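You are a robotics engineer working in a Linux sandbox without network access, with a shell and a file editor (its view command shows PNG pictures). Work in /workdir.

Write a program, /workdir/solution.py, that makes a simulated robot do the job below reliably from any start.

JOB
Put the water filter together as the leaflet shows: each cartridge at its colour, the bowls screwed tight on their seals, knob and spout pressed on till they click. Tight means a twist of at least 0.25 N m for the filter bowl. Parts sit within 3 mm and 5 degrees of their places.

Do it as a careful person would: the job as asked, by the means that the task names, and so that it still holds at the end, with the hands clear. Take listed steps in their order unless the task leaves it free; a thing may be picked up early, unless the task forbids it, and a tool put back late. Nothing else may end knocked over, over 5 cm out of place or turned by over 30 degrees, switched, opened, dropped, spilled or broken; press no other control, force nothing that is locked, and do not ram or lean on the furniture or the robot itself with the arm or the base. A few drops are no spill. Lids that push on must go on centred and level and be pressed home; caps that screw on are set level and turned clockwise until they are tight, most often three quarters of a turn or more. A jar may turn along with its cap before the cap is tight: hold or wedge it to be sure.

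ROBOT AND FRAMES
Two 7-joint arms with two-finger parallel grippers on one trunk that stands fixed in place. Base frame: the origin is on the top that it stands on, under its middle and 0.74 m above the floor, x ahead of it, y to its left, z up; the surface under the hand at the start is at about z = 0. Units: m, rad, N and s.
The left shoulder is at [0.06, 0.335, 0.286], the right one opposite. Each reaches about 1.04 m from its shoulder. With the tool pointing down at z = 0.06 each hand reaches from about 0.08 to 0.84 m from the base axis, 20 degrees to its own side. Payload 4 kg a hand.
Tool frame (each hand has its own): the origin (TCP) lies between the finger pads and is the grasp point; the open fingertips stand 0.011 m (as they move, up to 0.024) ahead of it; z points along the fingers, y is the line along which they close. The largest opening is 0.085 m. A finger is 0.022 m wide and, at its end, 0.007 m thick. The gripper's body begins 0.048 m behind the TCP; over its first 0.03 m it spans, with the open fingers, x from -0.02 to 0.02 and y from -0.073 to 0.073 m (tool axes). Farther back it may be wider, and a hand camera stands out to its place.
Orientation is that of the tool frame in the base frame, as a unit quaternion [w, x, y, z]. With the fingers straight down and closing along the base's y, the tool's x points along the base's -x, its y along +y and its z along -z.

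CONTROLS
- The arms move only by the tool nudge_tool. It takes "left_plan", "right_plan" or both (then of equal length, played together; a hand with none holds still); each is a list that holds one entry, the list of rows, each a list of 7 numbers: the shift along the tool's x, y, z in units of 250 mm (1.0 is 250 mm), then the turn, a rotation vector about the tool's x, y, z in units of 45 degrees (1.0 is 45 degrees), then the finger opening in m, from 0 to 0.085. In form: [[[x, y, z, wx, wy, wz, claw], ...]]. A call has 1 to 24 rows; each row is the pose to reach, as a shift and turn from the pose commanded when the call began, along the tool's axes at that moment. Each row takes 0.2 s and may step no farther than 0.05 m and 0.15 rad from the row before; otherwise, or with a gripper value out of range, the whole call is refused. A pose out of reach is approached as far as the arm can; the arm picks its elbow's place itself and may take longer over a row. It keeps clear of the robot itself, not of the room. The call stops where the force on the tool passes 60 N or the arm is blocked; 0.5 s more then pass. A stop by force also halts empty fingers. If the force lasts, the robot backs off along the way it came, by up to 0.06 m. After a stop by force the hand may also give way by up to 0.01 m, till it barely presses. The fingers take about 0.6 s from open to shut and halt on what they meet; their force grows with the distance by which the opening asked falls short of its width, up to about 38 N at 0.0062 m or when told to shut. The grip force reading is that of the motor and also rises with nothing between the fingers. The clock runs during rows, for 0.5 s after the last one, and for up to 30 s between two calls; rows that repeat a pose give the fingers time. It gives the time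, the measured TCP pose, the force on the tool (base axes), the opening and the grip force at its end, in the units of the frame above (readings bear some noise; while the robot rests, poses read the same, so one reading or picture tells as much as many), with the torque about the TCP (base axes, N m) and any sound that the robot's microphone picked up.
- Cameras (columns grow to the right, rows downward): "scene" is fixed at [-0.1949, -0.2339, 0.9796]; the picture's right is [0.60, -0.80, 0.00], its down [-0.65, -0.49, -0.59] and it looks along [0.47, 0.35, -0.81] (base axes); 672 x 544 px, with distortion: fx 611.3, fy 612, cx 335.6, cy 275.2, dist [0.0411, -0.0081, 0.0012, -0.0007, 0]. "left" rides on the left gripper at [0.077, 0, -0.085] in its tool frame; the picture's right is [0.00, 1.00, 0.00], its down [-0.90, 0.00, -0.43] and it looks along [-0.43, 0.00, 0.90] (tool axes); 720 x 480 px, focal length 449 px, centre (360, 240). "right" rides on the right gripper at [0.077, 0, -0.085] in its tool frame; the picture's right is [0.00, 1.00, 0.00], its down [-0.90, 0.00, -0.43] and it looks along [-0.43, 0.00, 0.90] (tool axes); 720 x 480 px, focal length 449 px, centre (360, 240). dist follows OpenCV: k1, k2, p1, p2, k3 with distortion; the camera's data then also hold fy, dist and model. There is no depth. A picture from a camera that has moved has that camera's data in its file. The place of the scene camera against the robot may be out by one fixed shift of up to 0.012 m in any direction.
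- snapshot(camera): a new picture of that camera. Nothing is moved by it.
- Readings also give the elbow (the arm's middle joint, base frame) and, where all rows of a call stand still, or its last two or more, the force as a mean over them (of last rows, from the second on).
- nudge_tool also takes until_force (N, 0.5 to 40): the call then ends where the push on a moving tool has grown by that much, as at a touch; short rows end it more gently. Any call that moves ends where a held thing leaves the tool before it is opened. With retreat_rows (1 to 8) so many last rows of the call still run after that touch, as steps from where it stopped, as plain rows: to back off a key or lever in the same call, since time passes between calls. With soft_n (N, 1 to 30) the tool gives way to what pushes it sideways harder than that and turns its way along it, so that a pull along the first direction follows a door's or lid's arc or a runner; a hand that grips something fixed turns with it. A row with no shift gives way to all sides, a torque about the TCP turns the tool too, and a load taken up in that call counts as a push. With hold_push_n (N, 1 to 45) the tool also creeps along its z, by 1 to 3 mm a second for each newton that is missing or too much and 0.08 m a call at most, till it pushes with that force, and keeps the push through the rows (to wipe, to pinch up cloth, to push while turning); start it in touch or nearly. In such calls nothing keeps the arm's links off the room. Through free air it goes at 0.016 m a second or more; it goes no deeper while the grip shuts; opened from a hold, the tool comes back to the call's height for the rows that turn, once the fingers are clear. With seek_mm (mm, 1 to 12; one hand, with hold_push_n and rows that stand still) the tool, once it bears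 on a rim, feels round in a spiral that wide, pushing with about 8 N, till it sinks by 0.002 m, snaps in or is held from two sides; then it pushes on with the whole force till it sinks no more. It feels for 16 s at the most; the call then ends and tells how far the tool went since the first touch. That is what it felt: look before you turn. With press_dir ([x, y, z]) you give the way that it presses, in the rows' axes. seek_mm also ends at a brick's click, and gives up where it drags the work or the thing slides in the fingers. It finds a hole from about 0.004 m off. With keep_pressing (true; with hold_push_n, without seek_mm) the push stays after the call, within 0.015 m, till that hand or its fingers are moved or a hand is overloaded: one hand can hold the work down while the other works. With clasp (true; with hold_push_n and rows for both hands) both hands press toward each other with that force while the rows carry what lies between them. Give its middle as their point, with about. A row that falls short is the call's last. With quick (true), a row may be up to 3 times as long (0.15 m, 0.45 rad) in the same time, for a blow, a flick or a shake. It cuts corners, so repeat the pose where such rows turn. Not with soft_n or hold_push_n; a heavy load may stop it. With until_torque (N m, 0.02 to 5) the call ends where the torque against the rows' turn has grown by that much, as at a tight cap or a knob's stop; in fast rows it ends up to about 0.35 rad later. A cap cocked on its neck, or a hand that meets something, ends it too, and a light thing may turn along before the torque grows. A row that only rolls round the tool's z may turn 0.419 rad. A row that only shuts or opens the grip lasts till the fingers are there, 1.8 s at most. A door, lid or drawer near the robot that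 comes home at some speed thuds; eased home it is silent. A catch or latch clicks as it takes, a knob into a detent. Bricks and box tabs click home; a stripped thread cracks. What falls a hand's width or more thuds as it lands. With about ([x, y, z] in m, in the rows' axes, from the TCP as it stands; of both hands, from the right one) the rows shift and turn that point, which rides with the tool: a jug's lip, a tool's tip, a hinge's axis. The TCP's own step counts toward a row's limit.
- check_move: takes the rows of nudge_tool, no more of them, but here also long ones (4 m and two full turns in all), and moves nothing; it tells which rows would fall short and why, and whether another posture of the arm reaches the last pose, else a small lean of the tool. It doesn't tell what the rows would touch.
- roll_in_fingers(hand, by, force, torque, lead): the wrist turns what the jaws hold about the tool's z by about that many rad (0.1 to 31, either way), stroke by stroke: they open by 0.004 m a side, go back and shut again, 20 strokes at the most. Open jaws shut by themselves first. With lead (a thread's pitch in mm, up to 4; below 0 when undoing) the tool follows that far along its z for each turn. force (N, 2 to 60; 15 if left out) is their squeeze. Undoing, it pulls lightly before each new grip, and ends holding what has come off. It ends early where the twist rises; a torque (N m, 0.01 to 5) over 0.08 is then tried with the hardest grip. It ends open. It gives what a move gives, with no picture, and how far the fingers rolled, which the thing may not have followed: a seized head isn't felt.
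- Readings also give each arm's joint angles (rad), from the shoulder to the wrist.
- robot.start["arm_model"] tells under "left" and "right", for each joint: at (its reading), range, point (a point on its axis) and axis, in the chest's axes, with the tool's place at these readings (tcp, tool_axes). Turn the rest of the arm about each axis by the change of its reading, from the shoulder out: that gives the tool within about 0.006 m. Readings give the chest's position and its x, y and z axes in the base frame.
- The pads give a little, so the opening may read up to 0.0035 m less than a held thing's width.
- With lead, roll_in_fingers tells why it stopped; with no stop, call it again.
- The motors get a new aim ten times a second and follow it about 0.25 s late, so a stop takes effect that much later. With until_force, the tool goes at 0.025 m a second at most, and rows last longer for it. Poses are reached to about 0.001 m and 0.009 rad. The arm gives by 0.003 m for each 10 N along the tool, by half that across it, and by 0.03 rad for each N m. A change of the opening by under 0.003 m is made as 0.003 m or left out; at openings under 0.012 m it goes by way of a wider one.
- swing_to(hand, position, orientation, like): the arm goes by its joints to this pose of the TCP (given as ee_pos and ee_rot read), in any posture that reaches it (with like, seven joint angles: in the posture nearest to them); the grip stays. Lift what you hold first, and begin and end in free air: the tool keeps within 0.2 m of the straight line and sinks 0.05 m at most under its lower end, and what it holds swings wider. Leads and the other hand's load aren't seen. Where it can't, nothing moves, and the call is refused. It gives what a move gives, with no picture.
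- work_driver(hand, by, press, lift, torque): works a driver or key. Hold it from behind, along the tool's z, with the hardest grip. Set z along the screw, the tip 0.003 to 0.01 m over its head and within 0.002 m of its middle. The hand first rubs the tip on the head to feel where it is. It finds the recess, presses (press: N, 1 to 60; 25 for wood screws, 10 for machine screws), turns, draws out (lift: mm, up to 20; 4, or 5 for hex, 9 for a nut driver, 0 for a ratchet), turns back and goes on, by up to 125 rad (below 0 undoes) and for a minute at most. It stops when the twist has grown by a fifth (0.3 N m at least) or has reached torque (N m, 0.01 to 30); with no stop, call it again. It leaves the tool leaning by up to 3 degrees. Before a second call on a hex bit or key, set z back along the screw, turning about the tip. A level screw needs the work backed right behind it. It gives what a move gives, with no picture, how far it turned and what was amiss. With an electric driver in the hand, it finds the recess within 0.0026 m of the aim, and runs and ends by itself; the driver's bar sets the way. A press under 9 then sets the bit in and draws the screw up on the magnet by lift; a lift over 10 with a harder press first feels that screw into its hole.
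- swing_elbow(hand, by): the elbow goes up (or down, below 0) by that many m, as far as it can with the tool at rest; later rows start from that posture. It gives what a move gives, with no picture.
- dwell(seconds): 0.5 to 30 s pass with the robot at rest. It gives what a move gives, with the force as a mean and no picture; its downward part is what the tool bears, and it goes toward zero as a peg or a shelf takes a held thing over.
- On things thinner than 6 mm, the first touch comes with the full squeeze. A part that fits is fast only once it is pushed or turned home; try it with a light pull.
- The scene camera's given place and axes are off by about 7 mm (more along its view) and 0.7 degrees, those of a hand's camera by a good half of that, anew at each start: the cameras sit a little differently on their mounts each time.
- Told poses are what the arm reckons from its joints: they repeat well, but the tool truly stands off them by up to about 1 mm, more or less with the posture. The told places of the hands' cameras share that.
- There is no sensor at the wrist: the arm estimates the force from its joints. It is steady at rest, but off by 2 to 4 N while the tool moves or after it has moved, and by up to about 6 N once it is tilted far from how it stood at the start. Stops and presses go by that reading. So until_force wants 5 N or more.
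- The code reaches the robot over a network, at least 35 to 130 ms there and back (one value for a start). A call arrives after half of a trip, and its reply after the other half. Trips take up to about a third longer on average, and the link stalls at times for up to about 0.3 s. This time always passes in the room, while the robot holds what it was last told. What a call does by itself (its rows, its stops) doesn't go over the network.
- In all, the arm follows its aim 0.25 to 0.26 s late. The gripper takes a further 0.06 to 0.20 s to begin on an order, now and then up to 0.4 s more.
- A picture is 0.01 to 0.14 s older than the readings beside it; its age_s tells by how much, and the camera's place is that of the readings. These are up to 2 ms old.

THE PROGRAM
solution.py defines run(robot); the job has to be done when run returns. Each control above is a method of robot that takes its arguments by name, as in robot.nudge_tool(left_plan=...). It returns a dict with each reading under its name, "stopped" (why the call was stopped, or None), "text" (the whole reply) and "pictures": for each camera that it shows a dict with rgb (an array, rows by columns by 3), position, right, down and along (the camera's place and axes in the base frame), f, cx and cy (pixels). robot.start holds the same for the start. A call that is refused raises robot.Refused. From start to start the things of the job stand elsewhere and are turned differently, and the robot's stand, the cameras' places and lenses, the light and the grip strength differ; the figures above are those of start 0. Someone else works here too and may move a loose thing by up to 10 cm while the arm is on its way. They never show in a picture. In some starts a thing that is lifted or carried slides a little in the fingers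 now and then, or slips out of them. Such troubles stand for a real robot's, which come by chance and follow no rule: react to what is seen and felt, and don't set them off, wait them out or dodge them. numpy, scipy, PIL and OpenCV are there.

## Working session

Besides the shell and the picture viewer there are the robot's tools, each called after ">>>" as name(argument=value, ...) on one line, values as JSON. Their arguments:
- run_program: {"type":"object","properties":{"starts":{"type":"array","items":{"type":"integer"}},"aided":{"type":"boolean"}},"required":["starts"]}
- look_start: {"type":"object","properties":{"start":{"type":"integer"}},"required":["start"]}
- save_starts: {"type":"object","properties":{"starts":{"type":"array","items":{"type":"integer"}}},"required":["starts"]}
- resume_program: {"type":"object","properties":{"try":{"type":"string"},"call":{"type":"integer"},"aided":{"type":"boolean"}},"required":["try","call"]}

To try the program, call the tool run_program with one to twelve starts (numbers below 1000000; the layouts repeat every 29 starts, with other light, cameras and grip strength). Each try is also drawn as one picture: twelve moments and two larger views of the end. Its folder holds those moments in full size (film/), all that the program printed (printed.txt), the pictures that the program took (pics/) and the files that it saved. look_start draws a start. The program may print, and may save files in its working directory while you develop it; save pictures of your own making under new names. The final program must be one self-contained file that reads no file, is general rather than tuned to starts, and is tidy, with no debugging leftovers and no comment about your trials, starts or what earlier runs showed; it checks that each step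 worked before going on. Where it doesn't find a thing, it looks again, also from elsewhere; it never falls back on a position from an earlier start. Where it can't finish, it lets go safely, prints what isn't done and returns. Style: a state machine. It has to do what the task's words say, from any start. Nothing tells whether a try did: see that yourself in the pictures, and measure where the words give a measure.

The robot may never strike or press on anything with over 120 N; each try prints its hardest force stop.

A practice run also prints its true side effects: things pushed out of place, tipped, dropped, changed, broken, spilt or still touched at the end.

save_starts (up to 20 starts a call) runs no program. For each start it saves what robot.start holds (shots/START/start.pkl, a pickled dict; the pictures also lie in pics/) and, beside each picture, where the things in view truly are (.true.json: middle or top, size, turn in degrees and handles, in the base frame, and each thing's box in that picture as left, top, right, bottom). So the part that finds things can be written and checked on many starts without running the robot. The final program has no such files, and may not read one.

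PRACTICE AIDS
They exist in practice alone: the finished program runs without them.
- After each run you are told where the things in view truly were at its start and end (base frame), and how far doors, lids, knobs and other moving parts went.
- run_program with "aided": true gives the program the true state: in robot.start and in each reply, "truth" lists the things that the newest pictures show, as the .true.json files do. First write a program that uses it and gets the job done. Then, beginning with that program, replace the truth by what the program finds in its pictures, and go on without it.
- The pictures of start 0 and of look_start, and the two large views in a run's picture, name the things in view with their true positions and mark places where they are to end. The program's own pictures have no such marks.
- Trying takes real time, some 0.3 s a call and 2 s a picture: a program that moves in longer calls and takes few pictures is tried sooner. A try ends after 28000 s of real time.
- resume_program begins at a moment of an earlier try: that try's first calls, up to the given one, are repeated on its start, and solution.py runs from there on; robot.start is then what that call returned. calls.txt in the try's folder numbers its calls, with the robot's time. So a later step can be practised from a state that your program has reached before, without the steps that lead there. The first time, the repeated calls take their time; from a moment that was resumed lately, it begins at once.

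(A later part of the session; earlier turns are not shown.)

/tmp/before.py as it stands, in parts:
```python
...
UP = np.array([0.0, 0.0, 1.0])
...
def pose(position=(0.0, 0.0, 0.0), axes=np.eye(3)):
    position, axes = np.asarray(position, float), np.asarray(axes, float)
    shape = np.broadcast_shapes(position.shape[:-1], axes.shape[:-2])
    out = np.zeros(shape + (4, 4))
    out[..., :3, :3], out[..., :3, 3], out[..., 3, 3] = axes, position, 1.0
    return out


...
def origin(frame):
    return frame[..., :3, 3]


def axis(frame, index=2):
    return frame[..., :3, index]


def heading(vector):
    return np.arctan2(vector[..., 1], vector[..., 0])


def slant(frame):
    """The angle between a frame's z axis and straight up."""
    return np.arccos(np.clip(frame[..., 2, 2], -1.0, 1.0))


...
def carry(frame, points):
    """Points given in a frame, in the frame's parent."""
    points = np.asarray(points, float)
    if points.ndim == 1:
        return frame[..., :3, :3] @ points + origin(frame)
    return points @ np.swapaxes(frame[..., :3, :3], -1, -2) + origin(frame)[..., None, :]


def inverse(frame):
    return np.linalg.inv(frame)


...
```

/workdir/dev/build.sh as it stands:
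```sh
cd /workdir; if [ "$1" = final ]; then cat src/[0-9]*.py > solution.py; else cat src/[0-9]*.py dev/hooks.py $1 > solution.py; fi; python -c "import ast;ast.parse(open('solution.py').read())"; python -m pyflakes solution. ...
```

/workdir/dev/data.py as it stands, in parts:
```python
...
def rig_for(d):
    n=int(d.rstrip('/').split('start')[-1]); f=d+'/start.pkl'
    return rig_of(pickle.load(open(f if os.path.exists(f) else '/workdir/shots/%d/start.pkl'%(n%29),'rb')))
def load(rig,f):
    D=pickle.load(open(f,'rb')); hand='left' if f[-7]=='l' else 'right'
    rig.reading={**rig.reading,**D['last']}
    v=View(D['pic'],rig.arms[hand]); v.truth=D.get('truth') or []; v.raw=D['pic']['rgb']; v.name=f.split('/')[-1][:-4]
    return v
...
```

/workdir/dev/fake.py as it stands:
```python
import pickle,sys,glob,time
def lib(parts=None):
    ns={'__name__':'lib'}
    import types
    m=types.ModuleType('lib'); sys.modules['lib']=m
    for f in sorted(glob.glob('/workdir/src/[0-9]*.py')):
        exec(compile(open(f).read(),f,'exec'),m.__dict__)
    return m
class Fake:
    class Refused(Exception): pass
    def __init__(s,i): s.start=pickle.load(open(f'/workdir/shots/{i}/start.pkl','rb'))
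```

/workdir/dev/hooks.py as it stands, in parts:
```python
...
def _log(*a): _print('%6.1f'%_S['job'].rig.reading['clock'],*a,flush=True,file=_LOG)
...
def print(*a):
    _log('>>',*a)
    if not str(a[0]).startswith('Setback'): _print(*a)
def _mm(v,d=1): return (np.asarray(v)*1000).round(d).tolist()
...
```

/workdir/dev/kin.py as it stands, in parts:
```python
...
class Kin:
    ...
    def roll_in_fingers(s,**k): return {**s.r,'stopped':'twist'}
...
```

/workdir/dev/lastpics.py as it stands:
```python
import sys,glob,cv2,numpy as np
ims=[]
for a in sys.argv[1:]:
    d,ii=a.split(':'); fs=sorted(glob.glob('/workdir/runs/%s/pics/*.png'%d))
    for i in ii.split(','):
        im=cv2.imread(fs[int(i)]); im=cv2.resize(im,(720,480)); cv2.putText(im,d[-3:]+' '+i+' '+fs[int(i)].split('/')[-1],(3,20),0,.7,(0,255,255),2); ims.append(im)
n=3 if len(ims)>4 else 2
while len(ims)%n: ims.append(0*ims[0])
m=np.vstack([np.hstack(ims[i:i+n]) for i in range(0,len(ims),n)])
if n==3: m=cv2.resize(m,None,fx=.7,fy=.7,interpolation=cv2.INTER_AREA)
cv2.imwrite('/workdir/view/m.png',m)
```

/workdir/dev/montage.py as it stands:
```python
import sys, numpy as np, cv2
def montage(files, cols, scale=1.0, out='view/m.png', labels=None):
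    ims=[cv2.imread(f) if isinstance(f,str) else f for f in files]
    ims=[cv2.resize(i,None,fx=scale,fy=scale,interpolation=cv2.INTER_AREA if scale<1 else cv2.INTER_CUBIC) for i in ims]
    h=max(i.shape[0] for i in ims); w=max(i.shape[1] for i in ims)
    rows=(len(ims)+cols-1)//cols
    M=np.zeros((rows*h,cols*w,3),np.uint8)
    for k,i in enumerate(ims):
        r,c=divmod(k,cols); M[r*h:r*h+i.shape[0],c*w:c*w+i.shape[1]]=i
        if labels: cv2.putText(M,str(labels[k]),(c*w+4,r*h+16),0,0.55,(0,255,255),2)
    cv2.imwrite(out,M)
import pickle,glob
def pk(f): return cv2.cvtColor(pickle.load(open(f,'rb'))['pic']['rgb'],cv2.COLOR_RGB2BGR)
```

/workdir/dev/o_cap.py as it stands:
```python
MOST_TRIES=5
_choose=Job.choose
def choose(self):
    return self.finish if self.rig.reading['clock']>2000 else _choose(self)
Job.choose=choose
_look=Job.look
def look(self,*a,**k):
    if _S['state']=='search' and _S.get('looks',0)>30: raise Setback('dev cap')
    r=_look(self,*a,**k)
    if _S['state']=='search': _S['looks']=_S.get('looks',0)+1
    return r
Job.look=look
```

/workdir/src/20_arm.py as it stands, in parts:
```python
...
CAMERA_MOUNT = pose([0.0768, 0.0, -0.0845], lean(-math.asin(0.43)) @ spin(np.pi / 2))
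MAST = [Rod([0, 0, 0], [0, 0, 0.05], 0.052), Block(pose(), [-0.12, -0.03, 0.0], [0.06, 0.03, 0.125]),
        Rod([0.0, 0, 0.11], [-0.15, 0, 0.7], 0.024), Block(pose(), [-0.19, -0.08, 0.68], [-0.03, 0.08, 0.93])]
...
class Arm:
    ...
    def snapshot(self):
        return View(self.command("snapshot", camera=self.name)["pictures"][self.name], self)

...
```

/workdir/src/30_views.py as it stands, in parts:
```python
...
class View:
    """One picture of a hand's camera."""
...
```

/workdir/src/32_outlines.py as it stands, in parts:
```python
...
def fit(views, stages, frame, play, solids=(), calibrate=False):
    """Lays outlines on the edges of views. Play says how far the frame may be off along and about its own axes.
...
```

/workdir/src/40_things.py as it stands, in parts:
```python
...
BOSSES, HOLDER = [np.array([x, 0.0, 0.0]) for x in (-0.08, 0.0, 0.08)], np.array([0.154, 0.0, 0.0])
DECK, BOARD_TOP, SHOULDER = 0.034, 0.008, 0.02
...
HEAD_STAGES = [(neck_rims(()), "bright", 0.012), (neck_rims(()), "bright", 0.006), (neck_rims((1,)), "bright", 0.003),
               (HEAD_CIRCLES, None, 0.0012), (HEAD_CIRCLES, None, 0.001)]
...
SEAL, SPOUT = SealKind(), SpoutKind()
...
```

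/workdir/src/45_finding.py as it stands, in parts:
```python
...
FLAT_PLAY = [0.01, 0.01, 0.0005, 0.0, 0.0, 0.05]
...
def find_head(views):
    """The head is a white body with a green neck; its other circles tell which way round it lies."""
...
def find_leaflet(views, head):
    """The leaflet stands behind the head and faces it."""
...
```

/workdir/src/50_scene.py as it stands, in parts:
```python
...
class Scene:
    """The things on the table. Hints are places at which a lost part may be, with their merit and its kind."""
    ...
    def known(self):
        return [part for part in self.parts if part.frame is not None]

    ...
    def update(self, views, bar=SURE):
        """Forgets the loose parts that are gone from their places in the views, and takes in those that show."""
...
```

```bash
cd /workdir && grep -n -E "snapshot|until_force" runs/067_start526/calls.txt | sed -n 14,100p | cut -c1-60,200-420 | head -100
```

```text
55:55 130.7 s snapshot
58:58 135.0 s snapshot
64:64 149.9 s snapshot
67:67 153.0 s snapshot
70:70 157.6 s snapshot
73:73 160.5 s snapshot
80:80 178.0 s snapshot
83:83 181.3 s snapshot
90:90 200.4 s snapshot
103:103 226.2 s snapshot
106:106 229.4 s snapshot
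113:113 248.2 s snapshot
125:125 273.4 s snapshot
128:128 276.7 s snapshot
135:135 294.8 s snapshot
144:144 305.8 s snapshot
146:146 311.9 s snapshot
150:150 319.5 s snapshot
163:163 342.2 s snapshot
165:165 348.0 s snapshot
171:171 361.1 s snapshot
181:181 372.9 s snapshot
184:184 376.1 s snapshot
186:186 387.9 s snapshot
196:196 399.6 s snapshot
199:199 402.9 s snapshot
202:202 406.4 s snapshot
224:224 443.9 s snapshot
227:227 446.5 s snapshot
235:235 466.7 s snapshot
245:245 479.4 s snapshot
259:259 504.9 s snapshot
262:262 506.8 s snapshot
265:265 509.5 s snapshot
273:273 528.2 s snapshot
291:291 559.6 s snapshot
294:294 562.8 s snapshot
302:302 583.8 s snapshot
312:312 595.7 s snapshot
326:326 619.7 s snapshot
329:329 623.8 s snapshot
332:332 626.1 s snapshot
335:335 629.1 s snapshot
344:344 654.4 s snapshot
362:362 683.8 s snapshot
365:365 688.1 s snapshot
371:371 702.3 s snapshot
380:380 714.0 s snapshot
390:390 725.3 s snapshot
393:393 728.2 s snapshot
398:398 738.9 s snapshot
401:401 742.1 s snapshot
404:404 748.2 s snapshot
412:412 758.8 s snapshot
421:421 769.8 s snapshot
424:424 771.8 s snapshot
427:427 775.0 s snapshot
430:430 779.2 s snapshot
438:438 790.5 s snapshot
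447:447 801.7 s snapshot
450:450 804.3 s snapshot
453:453 806.7 s snapshot
456:456 811.3 s snapshot
463:463 822.0 s snapshot
470:470 832.4 s snapshot
475:475 843.6 s snapshot
478:478 847.6 s snapshot
484:484 863.1 s snapshot
495:495 887.5 s snapshot
519:519 1014.7 s snapshot
522:522 1018.1 s snapshot
525:525 1023.1 s snapshot
534:534 1035.8 s snapshot
559:559 1165.6 s snapshot
562:562 1168.8 s snapshot
565:565 1174.2 s snapshot
568:568 1181.0 s snapshot
578:578 1201.6 s snapshot
601:601 1322.3 s snapshot
604:604 1324.7 s snapshot
611:611 1343.4 s snapshot
620:620 1354.7 s snapshot
633:633 1379.3 s snapshot
646:646 1395.9 s snapshot
649:649 1398.5 s snapshot
652:652 1400.8 s snapshot
662:662 1413.0 s snapshot
```

```bash
cd /workdir && cat > solution.py <<'EOF'
def run(robot):
    s=robot.start
    hand=min(('left','right'),key=lambda h:s[h+'_ee_pos'][2])
    print(hand,s[hand+'_ee_pos'],s[hand+'_joint angles'])
    for i in range(4):
        r=robot.roll_in_fingers(hand=hand,by=12,force=20,torque=0.55,lead=3)
        print(i,r['clock'],r[hand+'_ee_pos'],r[hand+'_torque'],r[hand+'_contact_force'],'STOP',r['stopped'],'|',r.get('fingers rolled'),r.get('heard'))
        print('   ',[l for l in r['text'].split('\n') if not l.startswith(('left_','right_','chest','clock'))])
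EOF
sed -n 360,372p runs/067_start522/calls.txt; cd dev; ls ../runs/067_start526/pics | sed -n 15,60p | tr '\n' ' '
```

```text
360 618.6 s nudge_tool
361 619.8 s nudge_tool
362 621.0 s nudge_tool
363 621.1 s check_move
364 623.7 s nudge_tool
365 625.9 s nudge_tool
366 627.1 s nudge_tool
367 628.1 s nudge_tool
368 677.8 s roll_in_fingers
369 736.1 s roll_in_fingers
370 784.7 s roll_in_fingers
371 842.3 s roll_in_fingers
372 843.8 s nudge_tool
032_left.json 032_left.png 039_right.json 039_right.png 043_right.json 043_right.png 047_right.json 047_right.png 051_right.json 051_right.png 058_left.json 058_left.png 061_left.json 061_left.png 065_left.json 065_left.png 068_left.json 068_left.png 071_left.json 071_left.png 074_left.json 074_left.png 082_right.json 082_right.png 085_right.json 085_right.png 088_right.json 088_right.png 092_right.json 092_right.png 101_left.json 101_left.png 104_left.json 104_left.png 113_right.json 113_right.png 128_left.json 128_left.png 131_left.json 131_left.png 139_right.json 139_right.png 153_left.json 153_left.png 156_left.json 156_left.png 
```

>>> resume_program(try="067_start522", call=367)

```text
start 522: the program ran to its end; ended at 842 s after 4 calls; force stops 0; side effects: none; picture: runs/068_start522/film.png
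truly, at the start (base frame, m): rubber seal middle [0.244, 0.319, 0.023], turned -87.0 degrees; white cartridge middle [0.452, 0.507, 0.052], turned -85.0 degrees; rubber seal middle [0.248, 0.24, 0.023], turned -87.0 degrees; green cartridge middle [0.326, 0.573, 0.052], turned 80.0 degrees; rubber seal middle [0.252, 0.16, 0.023], turned -87.0 degrees; black cartridge middle [0.177, 0.42, 0.052], turned -42.0 degrees; filter bowl middle [0.193, -0.097, 0.028], turned -83.0 degrees; filter bowl middle [0.413, -0.061, 0.028], turned 94.0 degrees; filter bowl middle [0.447, -0.258, 0.028], turned 146.0 degrees; spout middle [0.257, 0.055, 0.086], turned 3.0 degrees; tap knob middle [0.12, 0.05, 0.013], turned 103.0 degrees; leaflet middle [0.627, 0.27, 0.133], turned -97.0 degrees; parts board middle [0.249, 0.208, 0.016], turned -87.0 degrees
truly, at the end (base frame, m): rubber seal middle [0.395, 0.327, 0.037], turned -117.0 degrees; white cartridge middle [0.395, 0.328, 0.086], turned -116.0 degrees; rubber seal middle [0.394, 0.24, 0.037], turned -93.0 degrees; green cartridge middle [0.395, 0.241, 0.086], turned 29.0 degrees; rubber seal middle [0.394, 0.152, 0.037], turned -91.0 degrees; black cartridge middle [0.395, 0.153, 0.086], turned -29.0 degrees; filter bowl middle [0.193, -0.097, 0.028], turned -83.0 degrees; filter bowl middle [0.395, 0.329, 0.093], turned 114.0 degrees; filter bowl middle [0.447, -0.258, 0.028], turned 146.0 degrees; spout middle [0.256, 0.056, 0.086], turned 3.0 degrees; tap knob middle [0.12, 0.05, 0.013], turned 103.0 degrees; parts board middle [0.249, 0.208, 0.016], turned -87.0 degrees; leaflet middle [0.627, 0.27, 0.133], turned -97.0 degrees
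left [0.3933, 0.3274, 0.1372] [0.099, 0.312, 0.115, 2.126, -0.051, 0.707, -0.476]
0 677.5 [0.3933, 0.327, 0.1373] [0.1, 0.17, 0.0] [2.0, -1.1, 1.7] STOP None | 12.008 None
    ['fingers rolled: 12.008', 'strokes: 5']
1 735.8 [0.3946, 0.3276, 0.1373] [0.06, 0.05, -0.03] [0.9, -0.8, 1.4] STOP None | 12.008 None
    ['fingers rolled: 12.008', 'strokes: 6']
2 784.1 [0.3961, 0.3286, 0.1383] [-0.19, 0.26, -0.02] [1.8, 0.4, 1.1] STOP None | 12.008 None
    ['fingers rolled: 12.008', 'strokes: 5']
3 841.7 [0.396, 0.3293, 0.139] [-0.23, 0.24, -0.01] [1.7, 0.9, 1.1] STOP None | 12.008 None
    ['fingers rolled: 12.008', 'strokes: 5']
```

```bash
cd /workdir && cat runs/06[0-4]*/log.txt runs/05*/log.txt 2>/dev/null | grep "  roll " | sed -E 's/^ *[0-9.]+ +roll [-0-9.]+ //; s/ z [0-9.]+//; s/[0-9]+\.[0-9]+/N/g' | sort | uniq -c | sort -rn | head; cat runs/06[0-4]*/log.txt | grep "  roll " | head -12; grep -l "is not tight" runs/*/printed.txt | wc -l; grep -h "is not tight" runs/0[4-6]*/printed.txt
```

```text
    118 the twist at the wrist rose to the torque asked for 
    118 None 
 664.0   roll 12.008 None z 132.4 
 712.6   roll 6.859 the twist at the wrist rose to the torque asked for z 130.2 
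 894.7   roll 12.008 None z 133.2 
 943.3   roll 6.929 the twist at the wrist rose to the torque asked for z 130.8 
1044.3   roll 12.008 None z 132.9 
1084.0   roll 6.824 the twist at the wrist rose to the torque asked for z 130.5 
 578.9   roll 12.008 None z 133.1 
 620.4   roll 6.824 the twist at the wrist rose to the torque asked for z 131.2 
 721.0   roll 12.008 None z 133.7 
 761.5   roll 6.772 the twist at the wrist rose to the torque asked for z 132.2 
 890.1   roll 12.008 None z 134.2 
 931.4   roll 6.667 the twist at the wrist rose to the torque asked for z 132.2 
4
The bowl at the white neck is not tight; its top stands 0.0000 m high.
```

```bash
cd /workdir/dev && python lastpics.py 067_start526:17,18,19,20,21,22,23,24,25
```

```text
(no output)
```

View /workdir/view/m.png

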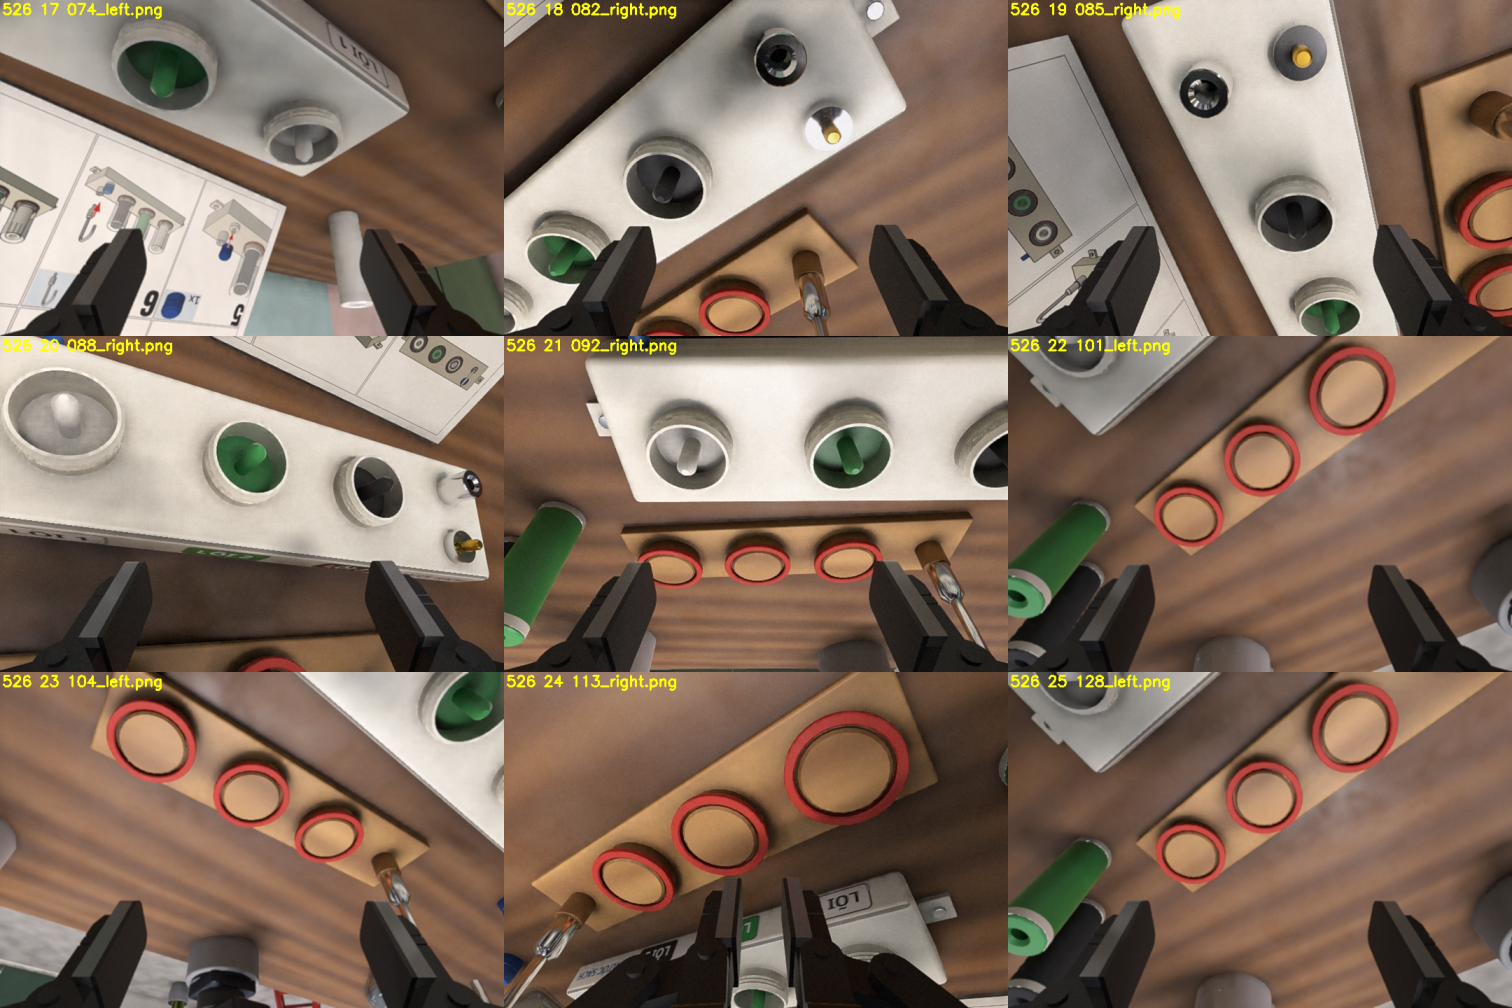

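```bash
cd /workdir && cat > solution.py <<'EOF'
def run(robot):
    s=robot.start
    hand='left'
    print(s[hand+'_grip_width'])
    for i in range(8):
        r=robot.roll_in_fingers(hand=hand,by=3,force=20,torque=0.55,lead=3)
        p=robot.snapshot(camera='scene')
        t=[(t['centre'],t['tilt'],t['yaw']) for t in p['truth'] if 'bowl' in t['name'] and t['centre'][2]>.06]
        print(i,r[hand+'_ee_pos'],r[hand+'_torque'],'STOP',r['stopped'],t)
EOF
```

```text
(no output)
```

>>> resume_program(try="067_start522", call=367, aided=true)

```text
start 522: the program ran to its end; ended at 789 s after 16 calls; force stops 0; side effects: none; picture: runs/069_start522/film.png
truly, at the start (base frame, m): rubber seal middle [0.244, 0.319, 0.023], turned -87.0 degrees; white cartridge middle [0.452, 0.507, 0.052], turned -85.0 degrees; rubber seal middle [0.248, 0.24, 0.023], turned -87.0 degrees; green cartridge middle [0.326, 0.573, 0.052], turned 80.0 degrees; rubber seal middle [0.252, 0.16, 0.023], turned -87.0 degrees; black cartridge middle [0.177, 0.42, 0.052], turned -42.0 degrees; filter bowl middle [0.193, -0.097, 0.028], turned -83.0 degrees; filter bowl middle [0.413, -0.061, 0.028], turned 94.0 degrees; filter bowl middle [0.447, -0.258, 0.028], turned 146.0 degrees; spout middle [0.257, 0.055, 0.086], turned 3.0 degrees; tap knob middle [0.12, 0.05, 0.013], turned 103.0 degrees; leaflet middle [0.627, 0.27, 0.133], turned -97.0 degrees; parts board middle [0.249, 0.208, 0.016], turned -87.0 degrees
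truly, at the end (base frame, m): rubber seal middle [0.394, 0.329, 0.037], turned -89.0 degrees; white cartridge middle [0.395, 0.328, 0.086], turned -116.0 degrees; rubber seal middle [0.394, 0.24, 0.037], turned -93.0 degrees; green cartridge middle [0.395, 0.241, 0.086], turned 29.0 degrees; rubber seal middle [0.394, 0.152, 0.037], turned -91.0 degrees; black cartridge middle [0.395, 0.153, 0.086], turned -29.0 degrees; filter bowl middle [0.193, -0.097, 0.028], turned -83.0 degrees; filter bowl middle [0.395, 0.329, 0.093], turned 49.0 degrees; filter bowl middle [0.447, -0.258, 0.028], turned 146.0 degrees; spout middle [0.256, 0.056, 0.086], turned 3.0 degrees; tap knob middle [0.12, 0.05, 0.013], turned 103.0 degrees; parts board middle [0.249, 0.208, 0.016], turned -87.0 degrees; leaflet middle [0.627, 0.27, 0.133], turned -97.0 degrees
0.078
0 [0.3945, 0.3284, 0.1378] [-0.2, 0.26, 0.0] STOP None [([0.394, 0.328, 0.093], 0, 174.0)]
1 [0.3953, 0.3292, 0.1378] [-0.07, 0.0, 0.02] STOP None [([0.395, 0.329, 0.093], 0, 2.0)]
2 [0.3958, 0.329, 0.1379] [-0.13, 0.3, -0.08] STOP None [([0.396, 0.329, 0.093], 0, -170.0)]
3 [0.3949, 0.3294, 0.1387] [-0.09, 0.05, -0.08] STOP None [([0.395, 0.329, 0.093], 0, 18.0)]
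4 [0.3945, 0.3295, 0.1391] [-0.19, 0.51, 0.0] STOP None [([0.395, 0.329, 0.093], 0, -153.0)]
5 [0.3953, 0.3298, 0.1397] [-0.06, 0.27, -0.01] STOP None [([0.396, 0.329, 0.093], 0, 34.0)]
6 [0.3955, 0.33, 0.1395] [-0.16, 0.18, -0.04] STOP None [([0.395, 0.33, 0.093], 0, -139.0)]
7 [0.3949, 0.3299, 0.1401] [-0.05, 0.23, -0.11] STOP None [([0.395, 0.329, 0.093], 0, 49.0)]
```

```bash
cd /workdir && cat > dev/o_seals.py <<'EOF'
ONLY=lambda q:q.kind is SEAL
_ob=Scene.on_boss
def on_boss(self,seal):
    r=_ob(self,seal); o=carry(inverse(self.board),origin(seal))
    _log('   on_boss',r,'slant %.3f'%slant(seal),_mm(min((o-b-SHOULDER*UP for b in BOSSES),key=norm)),'board',_mm(carry(self.board,[.032,0,0])),np.degrees(heading(axis(self.board,0))).round(1)); return r
Scene.on_boss=on_boss
EOF
sh dev/build.sh "dev/o_cap.py dev/o_seals.py"
```

```text
(no output)
```

>>> run_program(starts=[526], aided=true)

```text
start 526: the program ran to its end; ended at 515 s after 288 calls; force stops 0; side effects: none; picture: runs/070_start526/film.png
truly, at the start (base frame, m): rubber seal middle [0.255, 0.221, 0.023], turned -87.0 degrees; white cartridge middle [0.52, 0.372, 0.052], turned 16.0 degrees; rubber seal middle [0.26, 0.141, 0.023], turned -87.0 degrees; green cartridge middle [0.303, 0.307, 0.052], turned 174.0 degrees; rubber seal middle [0.264, 0.061, 0.023], turned -87.0 degrees; black cartridge middle [0.26, 0.366, 0.052], turned 123.0 degrees; filter bowl middle [0.12, -0.209, 0.028], turned 136.0 degrees; filter bowl middle [0.407, -0.248, 0.028], turned -108.0 degrees; filter bowl middle [0.461, -0.369, 0.028], turned 42.0 degrees; spout middle [0.27, -0.043, 0.086], turned 3.0 degrees; tap knob middle [0.307, -0.206, 0.013], turned 106.0 degrees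; leaflet middle [0.603, 0.069, 0.133], turned -97.0 degrees; parts board middle [0.262, 0.109, 0.016], turned -87.0 degrees
truly, at the end (base frame, m): rubber seal middle [0.394, 0.002, 0.037], turned -105.0 degrees; white cartridge middle [0.52, 0.372, 0.052], turned 16.0 degrees; rubber seal middle [0.394, 0.178, 0.037], turned -122.0 degrees; green cartridge middle [0.303, 0.307, 0.052], turned 174.0 degrees; rubber seal middle [0.394, 0.089, 0.037], turned -91.0 degrees; black cartridge middle [0.26, 0.366, 0.052], turned 123.0 degrees; filter bowl middle [0.12, -0.209, 0.028], turned 136.0 degrees; filter bowl middle [0.407, -0.248, 0.028], turned -108.0 degrees; filter bowl middle [0.461, -0.369, 0.028], turned 42.0 degrees; spout middle [0.27, -0.043, 0.086], turned 3.0 degrees; tap knob middle [0.307, -0.206, 0.013], turned 106.0 degrees
The water filter is put together.
setbacks 1
```

```bash
cd /workdir && d=$(ls -d runs/*_start526 | tail -1); echo $d; grep -v swing $d/log.txt | cut -c1-170 | head -90
```

```text
runs/070_start526
/workdir/runs/070_start526
   0.0 survey  #0
  23.7 take_stock  #3
  61.4    left head [394.1, 89.6, -0.0] -89.12 lens [0.6, 0.6, -5.4] [6.0, -0.7, -18.2]
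  61.4    right head [398.0, 92.3, 0.0] -89.59 lens [-1.4, -3.6, -2.3] [-3.8, -6.4, 1.5]
  61.4    lost []
  61.4 search  #7
  61.4    lost []
  61.4 look_closer  #7
 108.8    left head [394.1, 89.6, -0.0] -89.12 lens [0.6, 0.6, -5.4] [6.0, -0.7, -18.2]
 108.8    right head [397.5, 92.2, 0.3] -89.86 lens [-2.1, -2.3, -2.9] [-0.7, -6.8, 7.2]
 108.8 look_closer  #11
 137.5    left head [395.5, 89.3, -0.6] -90.14 lens [-0.3, -2.8, -4.0] [0.2, -1.1, -1.7]
 137.5    right head [397.5, 92.2, 0.3] -89.86 lens [-2.1, -2.3, -2.9] [-0.7, -6.8, 7.2]
 137.5 examine [seal at the white neck] #15
 142.6    measure 2 0.92 
 142.6    on_boss True slant 0.006 [0.4, -0.1, -0.8] board [261.8, 108.4, 0.0] -86.8
 142.6    err [-0.0, -1.1, -1.3] tilt 0/0
 142.6 loosen  #17
 161.8    offset [1.1, 3.0, -0.0] err [1.1, 1.9, -0.5] tilt 0/0
 167.8    feel short 1.0 z 37.6
 175.6 examine [seal at the white neck] #18
 196.7    measure 2 0.95 
 196.7    on_boss False slant 0.337 [0.2, -10.0, -0.7] board [261.9, 108.5, 0.0] -86.8
 196.7    err [0.2, -1.3, -0.4] tilt 19/20
 196.7 plan  #20
 196.7    right hold [29.0, 0.0, 24.0] tilt 7 on head cpu 0.4
 196.7 pick  #20
 217.1    offset [0.6, 3.3, 0.0] err [0.9, 2.0, -0.4] tilt 19/20
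 222.7    feel short 4.0 z 53.0
 226.2    width 0.0076 41.4
 226.2 bring  #21
 228.1 lower  #21
 228.1    hand ['r'] expected err [0.1, 1.3, -1.5] tilt 6/4 fitted err [-0.4, 2.0, -1.5] tilt 4/4
 233.5    feel short 10.3 z 77.2
 236.8 check  #22
 253.5    sits share 0.73 moved 1.4 4.0 home err [1.7, -0.7, -0.6] tilt 0/0
 253.5    refit 1 share 0.73 moved 1.4 err [1.0, -0.3, -1.7] tilt 4/0
 253.5 examine [seal at the green neck] #23
 260.8    measure 2 0.89 
 260.8    on_boss True slant 0.005 [0.2, 0.1, -0.5] board [261.6, 108.5, 0.0] -86.8
 260.8    err [0.4, -0.6, -1.0] tilt 0/0
 260.8 loosen  #25
 278.5    offset [1.4, 2.7, -0.0] err [1.8, 2.1, -0.5] tilt 0/0
 284.4    feel short 1.3 z 37.0
 292.6 examine [seal at the green neck] #26
 316.3    measure 2 0.94 
 316.3    on_boss False slant 0.341 [1.1, -10.2, -0.5] board [261.7, 108.3, 0.0] -86.8
 316.3    err [0.4, -1.4, -0.1] tilt 20/20
 316.3 plan  #28
 316.3    right hold [29.0, 0.0, 24.0] tilt 7 on head cpu 0.5
 316.3 pick  #28
 336.3    offset [0.9, 3.3, 0.0] err [1.4, 1.8, -0.1] tilt 20/20
 343.2    feel short 3.5 z 52.7
 346.5    width 0.0076 42.1
 346.5 bring  #29
 348.1 >> Setback in bring: the part slipped out of the right hand.
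 348.1    LOSE seal err [1.4, 1.8, -0.1] tilt 20/20
 348.1 recover  #29
 350.7 search  #29
 373.9    lost []
 373.9 examine [seal at the green neck] #31
 380.4    measure 2 0.95 
 380.4    on_boss False slant 0.339 [-6.2, 15.3, -0.6] board [261.9, 108.8, 0.0] -86.8
 380.4    err [0.3, -0.7, -0.3] tilt 19/20
 380.4 plan  #33
 380.4    left hold [29.0, 0.0, 24.0] tilt 7 on head cpu 0.6
 380.4 pick  #33
 389.9    offset [-0.2, -0.2, -0.0] err [0.1, -0.9, -0.3] tilt 19/20
 396.5    feel short 1.8 z 51.0
 399.8    width 0.0076 41.8
 399.8 bring  #34
 401.2 lower  #34
 401.2    hand ['l'] expected err [1.2, 0.2, -2.3] tilt 6/2 fitted err [0.8, -0.1, -1.2] tilt 3/2
 406.7    feel short 12.2 z 75.6
 410.1 check  #35
 411.6    sits share 0.80 moved 2.5 0.3 home err [1.5, 0.3, -0.6] tilt 0/0
 411.6    refit 1 share 0.80 moved 2.4 err [0.5, -0.4, -2.7] tilt 0/0
 411.6 examine [seal at the black neck] #36
 416.7    measure 2 0.95 
 416.7    on_boss True slant 0.025 [-0.2, -0.0, -0.0] board [261.7, 108.1, 0.0] -86.9
 416.7    err [0.5, -0.9, -0.5] tilt 1/0
 416.7 loosen  #38
 439.1    offset [2.3, 3.2, 0.0] err [2.8, 2.4, -0.5] tilt 0/0
 445.0    feel short 0.8 z 37.7
 451.6 examine [seal at the black neck] #39
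 470.2    measure 2 0.94 
 470.2    on_boss False slant 0.329 [-1.3, 11.2, -0.8] board [262.0, 108.2, 0.0] -86.9
 470.2    err [-0.1, -1.0, -0.4] tilt 19/20
 470.2 plan  #41
```

>>> run_program(starts=[526])

```text
start 526: the program ran to its end; ended at 454 s after 258 calls; force stops 0; side effects: none; picture: runs/071_start526/film.png
truly, at the start (base frame, m): rubber seal middle [0.255, 0.221, 0.023], turned -87.0 degrees; white cartridge middle [0.52, 0.372, 0.052], turned 16.0 degrees; rubber seal middle [0.26, 0.141, 0.023], turned -87.0 degrees; green cartridge middle [0.303, 0.307, 0.052], turned 174.0 degrees; rubber seal middle [0.264, 0.061, 0.023], turned -87.0 degrees; black cartridge middle [0.26, 0.366, 0.052], turned 123.0 degrees; filter bowl middle [0.12, -0.209, 0.028], turned 136.0 degrees; filter bowl middle [0.407, -0.248, 0.028], turned -108.0 degrees; filter bowl middle [0.461, -0.369, 0.028], turned 42.0 degrees; spout middle [0.27, -0.043, 0.086], turned 3.0 degrees; tap knob middle [0.307, -0.206, 0.013], turned 106.0 degrees; leaflet middle [0.603, 0.069, 0.133], turned -97.0 degrees; parts board middle [0.262, 0.109, 0.016], turned -87.0 degrees
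truly, at the end (base frame, m): rubber seal middle [0.394, 0.002, 0.037], turned -108.0 degrees; white cartridge middle [0.52, 0.372, 0.052], turned 16.0 degrees; rubber seal middle [0.396, 0.179, 0.037], turned -122.0 degrees; green cartridge middle [0.303, 0.307, 0.052], turned 174.0 degrees; rubber seal middle [0.394, 0.09, 0.037], turned -88.0 degrees; black cartridge middle [0.26, 0.366, 0.052], turned 123.0 degrees; filter bowl middle [0.12, -0.209, 0.028], turned 136.0 degrees; filter bowl middle [0.407, -0.248, 0.028], turned -108.0 degrees; filter bowl middle [0.461, -0.369, 0.028], turned 42.0 degrees; spout middle [0.269, -0.041, 0.086], turned 4.0 degrees; tap knob middle [0.307, -0.206, 0.013], turned 106.0 degrees
The water filter is put together.
setbacks 0
```

```bash
cd /workdir && d=$(ls -d runs/*_start526 | tail -1); echo $d; grep -v swing $d/log.txt | cut -c1-170 | head -60; cat runs/067_start526/pics/101_left.json | head -40; cat src/30_views.py
```

```text
runs/071_start526
/workdir/runs/071_start526
   0.0 survey  #0
  24.4 take_stock  #3
  60.2    left head [394.1, 89.3, -0.0] -88.97 lens [0.7, 0.1, -5.5] [5.2, -0.3, -21.2]
  60.2    right head [397.8, 92.2, 0.0] -89.4 lens [-1.8, -4.4, -2.5] [-6.4, -6.0, -1.8]
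  60.2    lost ['seal']
  60.2 search  #7
 105.0    lost []
 105.0 look_closer  #9
 122.8    left head [395.5, 89.0, -0.9] -90.0 lens [-0.9, -2.6, -3.7] [1.0, 0.1, -2.8]
 122.8    right head [397.8, 92.2, 0.0] -89.4 lens [-1.8, -4.4, -2.5] [-6.4, -6.0, -1.8]
 122.8 look_closer  #13
 150.3    left head [395.5, 89.0, -0.9] -90.0 lens [-0.9, -2.6, -3.7] [1.0, 0.1, -2.8]
 150.3    right head [397.1, 92.0, 0.4] -89.9 lens [-0.9, -1.9, -3.4] [-0.4, -11.4, 7.4]
 150.3 examine [seal at the white neck] #17
 171.2    measure 2 0.92 
 171.2    on_boss True slant 0.013 [-0.2, -0.3, -0.7] board [262.1, 108.0, 0.0] -86.7
 171.2    at [260.0, 140.0, 22.0] tilt 1
 171.2 loosen  #19
 189.8    offset [1.8, 2.7, 0.0] at [262.0, 143.0, 22.0] tilt 0
 195.7    feel short 0.8 z 37.2
 205.0 examine [seal at the white neck] #20
 226.8    measure 2 0.92 
 226.8    on_boss False slant 0.332 [0.9, -9.1, -0.9] board [262.3, 108.2, 0.0] -86.8
 226.8    at [251.0, 139.0, 22.0] tilt 19
 226.8 plan  #22
 226.8    right hold [29.0, 0.0, 24.0] tilt 7 on head cpu 0.4
 226.8 pick  #22
 247.3    offset [0.5, 3.0, 0.0] at [251.0, 142.0, 22.0] tilt 19
 253.7    feel short 4.0 z 52.8
 257.3    width 0.0073 41.4
 257.3 bring  #23
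 259.3 lower  #23
 259.3    hand ['r'] expected at [396.0, 181.0, 87.0] tilt 5 fitted at [397.0, 182.0, 88.0] tilt 1
 263.8    feel short 10.7 z 77.0
 267.0 check  #24
 284.0    sits share 0.86 moved 1.7 6.0 home at [395.0, 177.0, 36.0] tilt 0
 284.0    refit 1 share 0.86 moved 1.8 at [396.0, 178.0, 35.0] tilt 6
 291.3    sits share 0.75 moved 1.9 2.9 home at [395.0, 177.0, 36.0] tilt 0
 291.3    refit 1 share 0.75 moved 1.9 at [396.0, 178.0, 34.0] tilt 3
 291.3 examine [seal at the green neck] #26
 296.2    measure 2 0.92 
 296.2    on_boss True slant 0.006 [0.1, 0.2, -0.9] board [260.0, 111.1, 0.0] -86.7
 296.2    at [263.0, 63.0, 22.0] tilt 0
 296.2 loosen  #28
 300.0    offset [-0.2, -0.0, -0.0] at [263.0, 63.0, 22.0] tilt 0
 304.3    feel short 0.7 z 37.3
 312.9 examine [seal at the green neck] #29
 318.7    measure 2 0.95 
 318.7    on_boss False slant 0.324 [0.8, 10.3, -0.6] board [260.0, 111.3, 0.0] -86.6
 318.7    at [274.0, 63.0, 22.0] tilt 19
 318.7 plan  #31
 318.7    left hold [29.0, 0.0, 24.0] tilt 7 on head cpu 0.4
 318.7 pick  #31
 323.3    offset [-0.1, -0.6, -0.0] at [274.0, 63.0, 22.0] tilt 19
 329.8    feel short 2.2 z 51.0
 333.1    width 0.0073 41.5
 333.1 bring  #32
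 334.7 lower  #32
 334.7    hand ['l'] expected at [396.0, 90.0, 86.0] tilt 6 fitted at [394.0, 88.0, 85.0] tilt 4
{"position": [0.328, 0.0906, 0.2489], "right": [-0.5889, -0.8082, -0.0039], "down": [-0.7099, 0.515, 0.4804], "along": [-0.3864, 0.2856, -0.877], "f": 448.7, "cx": 360.0, "cy": 240.0, "age_s": 0.049}# ---------------------------------------------------------------- pictures

def sample(image, pixels):
    """The picture's values at any stack of pixels; zero outside."""
    flat = np.clip(pixels.reshape(-1, 2), -9.0, 9999.0).astype(np.float32)
    grid = np.resize(flat, (len(flat) // 512 + 1, 512, 2))
    values = cv2.remap(image, grid, None, cv2.INTER_LINEAR)
    return values.reshape((-1,) + image.shape[2:])[:len(flat)].reshape(pixels.shape[:-1] + image.shape[2:])


def finger_hulls(opening):
    """Corner points, in the tool's frame, of the fingers and the links that carry them."""
    tip, half = fingertip(opening), opening / 2
    pad = [(0.0115, half + out, tip - back) for out in (-0.001, 0.0085) for back in (-0.001, 0.04)]
    heel = [(0.0135, half + out, tip - back)
            for out, back in ((0.0, 0.036), (0.009, 0.012), (0.024, 0.04), (0.0, 0.05))]
    link = [(0.02, half + 0.026, tip - 0.036), (0.02, half - 0.004, tip - 0.036), (0.02, 0.005, -0.062),
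            (0.02, 0.075, -0.055)]
    return [np.array([(a * x, b * y, z) for x, y, z in hull for a in (-1, 1)])
            for hull in (pad, heel, link) for b in (-1, 1)]


def colour_layers(rgb):
    """Brightness against the table's wood, and for each colour how far each pixel has it (0 to 1)."""
    red, green, blue = np.moveaxis(np.log(rgb), 2, 0)
    tints = np.dstack([red - blue, red + blue - 2 * green, (red + green + blue) / 3])
    wooden = (tints[::4, ::4, 0] > 0.38) & (np.abs(tints[::4, ::4, 1]) < 0.2)
    wood = np.median(tints[::4, ::4][wooden], axis=0) if wooden.sum() > 200 else np.float32([0.57, 0.0, 4.6])
    neutral = float(np.clip(wood[0] - 0.4, 0.1, 0.3))
    cold = (wood[0] - tints[..., 0]) / (wood[0] - neutral)
    purple, light = tints[..., 1] - wood[1], tints[..., 2] - wood[2]
    pigment = (1 - cold) * np.exp(light)
    layers = {"red": ramp(purple, 0.15, 0.45) * ramp(-cold, 0.0, 0.3),
              "green": ramp(-purple, 0.2, 0.6) * ramp(green - red, -0.05, 0.1)}
    layers["blue"] = ramp(blue - red + neutral, 0.22, 0.45) * (1 - layers["green"])
    plain = 1 - np.max(list(layers.values()), axis=0)
    layers["grey"] = plain * ramp(cold, 0.2, 0.55) * ramp(pigment, 0.6, 0.35)
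    layers["bright"] = ramp(light, -1.2, 1.2)
    glint = cv2.morphologyEx(blue, cv2.MORPH_TOPHAT, cv2.getStructuringElement(cv2.MORPH_ELLIPSE, (15, 15)))
    layers["streak"] = ramp(glint, 0.15, 0.5) * ramp(layers["grey"], 0.0, 0.4)
    return light, layers


class View:
    """One picture of a hand's camera."""

    def __init__(self, picture, arm):
        axes = Rotation.from_matrix(np.array([picture[key] for key in ("right", "down", "along")]).T).as_matrix()
        self.told, self.arm, self.tool, self.opening = pose(picture["position"], axes), arm, arm.tool, arm.width
        self.focal, self.centre = picture["f"], np.array([picture["cx"], picture["cy"]]) - 0.5
        self.robot = MAST + [arm.chain.pedestal()] + arm.other.chain.solids(arm.other.joints)
        self.rgb = cv2.GaussianBlur(picture["rgb"].astype(np.float32), (0, 0), 0.7)
        self.light, self.layers = colour_layers(cv2.GaussianBlur(self.rgb, (0, 0), 0.7) + 6)

    @property
    def camera(self):
        return self.told @ self.arm.lens

    def move(self, change):
        """Takes the view over into another measure of the room."""
        self.told, self.tool = change @ self.told, change @ self.tool

    def pixels(self, seen):
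        """The pixels of points given in the camera's frame."""
        return seen[..., :2] / np.maximum(seen[..., 2:], 0.005) * self.focal + self.centre

    def project(self, points):
        return self.pixels(carry(inverse(self.camera), points))

    def at_height(self, pixels, height):
        """The points at that height that the pixels show."""
        rays = np.column_stack([(pixels - self.centre) / self.focal, np.ones(len(pixels))]) @ self.camera[:3, :3].T
        return origin(self.camera) + rays * (height - self.camera[2, 3]) / np.minimum(rays[:, 2:], -0.05)

    def clear(self, solids=()):
        """One where neither the robot nor any of the solids is in the picture, else zero."""
        mask = np.ones(self.light.shape, np.float32)
        hulls = [carry(self.tool, hull) for hull in finger_hulls(self.opening)]
        for hull in hulls + [solid.corners() for solid in self.robot + list(solids)]:
            seen = carry(inverse(self.camera), hull)
            front, behind = seen[seen[:, 2] > 0.01], seen[seen[:, 2] <= 0.01]
            shares = (front[:, None, 2:] - 0.01) / (front[:, None, 2:] - behind[:, 2:])
            seen = np.vstack([front, (front[:, None] + shares * (behind - front[:, None])).reshape(-1, 3)])
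            if len(seen):
                cv2.fillConvexPoly(mask, cv2.convexHull(np.clip(self.pixels(seen), -3e4, 3e4).astype(np.int32)), 0.0)
        return cv2.erode(mask, np.ones((7, 7), np.uint8), borderValue=0.0)

    def shows(self, points, margin):
        """Which of the points are in the picture with that much around them."""
        room = cv2.distanceTransform(self.clear().astype(np.uint8), cv2.DIST_L2, 3)
        return sample(room, self.project(points)) * norm(points - origin(self.camera)) > margin * self.focal
```

```bash
cd /workdir/dev && ls ../runs/067_start526/pics/*.png | xargs -n1 basename | head -64 | tr '\n' ' ' && cat > rp.py <<'EOF'
# views of an unlogged try, from its saved pictures
from data import *
import json
def raw_views(d,rig):
    out=[]
    for f in sorted(glob.glob('/workdir/runs/%s/pics/*.png'%d)):
        n=os.path.basename(f)[:-4]
        if n.startswith('000'): continue
        out.append(f)
    return out
def view(rig,f):
    n=os.path.basename(f)[:-4]; hand=n.split('_')[1]; J=json.load(open(f[:-4]+'.json')); rgb=cv2.cvtColor(cv2.imread(f),cv2.COLOR_BGR2RGB)
    v=View({**J,'rgb':rgb},rig.arms[hand]); v.tool=v.told@inverse(CAMERA_MOUNT); v.robot=v.robot[:len(MAST)+1]; v.raw=rgb; v.name=n; return v
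EOF
cat > z6.py <<'EOF'
from rp import *
rig=rig_for('/workdir/runs/071_start526'); F=raw_views('067_start526',rig); V=[view(rig,f) for f in F[:31]]
print([(i,v.name) for i,v in enumerate(V)])
s=Scene(rig); s.head=find_head(V[:3]); s.leaflet=find_leaflet(V[:3],s.head); heads={}
def cal(views):
    a=views[0].arm; head=heads.get(a,fit(views[:1],HEAD_STAGES,s.head,FLAT_PLAY)[0])
    for _ in range(2): head,share=fit(views,HEAD_STAGES,pose(origin(head)*[1,1,0],head[:3,:3]),[0.01,0.01,0.0002,0,0,.03],calibrate=True)
    heads[a]=s.head=head; print(a.name,(origin(head)*1000).round(1),share,(origin(a.lens)*1000).round(1))
cal(V[3:5]); cal(V[5:7]); s.update(V[:7])
bd=lambda b:((carry(b,[.032,0,0])*1000).round(1),np.degrees(heading(axis(b,0))).round(1))
print([(p.kind.name,(p.middle*1000).round()) for p in s.known() if p.kind in(SEAL,SPOUT)],bd(s.board))
pickle.dump((s.head,s.leaflet,s.board),open('/tmp/s.pkl','wb'))
EOF
python z6.py
```

```text
000_left.png 000_right.png 000_scene.png 005_right.png 010_left.png 020_right.png 028_left.png 032_left.png 039_right.png 043_right.png 047_right.png 051_right.png 058_left.png 061_left.png 065_left.png 068_left.png 071_left.png 074_left.png 082_right.png 085_right.png 088_right.png 092_right.png 101_left.png 104_left.png 113_right.png 128_left.png 131_left.png 139_right.png 153_left.png 156_left.png 164_right.png 174_right.png 176_right.png 181_right.png 195_left.png 197_left.png 204_right.png 215_right.png 218_right.png 220_right.png 231_right.png 234_right.png 237_right.png 261_left.png 264_left.png 273_right.png 283_right.png 298_left.png 301_left.png 304_left.png 313_right.png 332_left.png 335_left.png 344_right.png 354_right.png 369_left.png 372_left.png 375_left.png 378_left.png 388_right.png 407_left.png 410_left.png 416_right.png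 425_right.png [(0, '005_right'), (1, '010_left'), (2, '020_right'), (3, '028_left'), (4, '032_left'), (5, '039_right'), (6, '043_right'), (7, '047_right'), (8, '051_right'), (9, '058_left'), (10, '061_left'), (11, '065_left'), (12, '068_left'), (13, '071_left'), (14, '074_left'), (15, '082_right'), (16, '085_right'), (17, '088_right'), (18, '092_right'), (19, '101_left'), (20, '104_left'), (21, '113_right'), (22, '128_left'), (23, '131_left'), (24, '139_right'), (25, '153_left'), (26, '156_left'), (27, '164_right'), (28, '174_right'), (29, '176_right'), (30, '181_right')]
left [394.2  89.3  -0. ] 0.821103308822948 [ 1.  -0.2 -5.6]
right [398.   92.1   0. ] 0.9981000893518086 [-1.5 -4.8 -2.5]
[('seal', array([268.,  62.,  28.])), ('seal', array([265., 139.,  30.])), ('spout', array([272., -17., 103.]))] (array([266.3, 107.6,   0. ]), np.float64(-87.6))xargs: basename: terminated by signal 13
```

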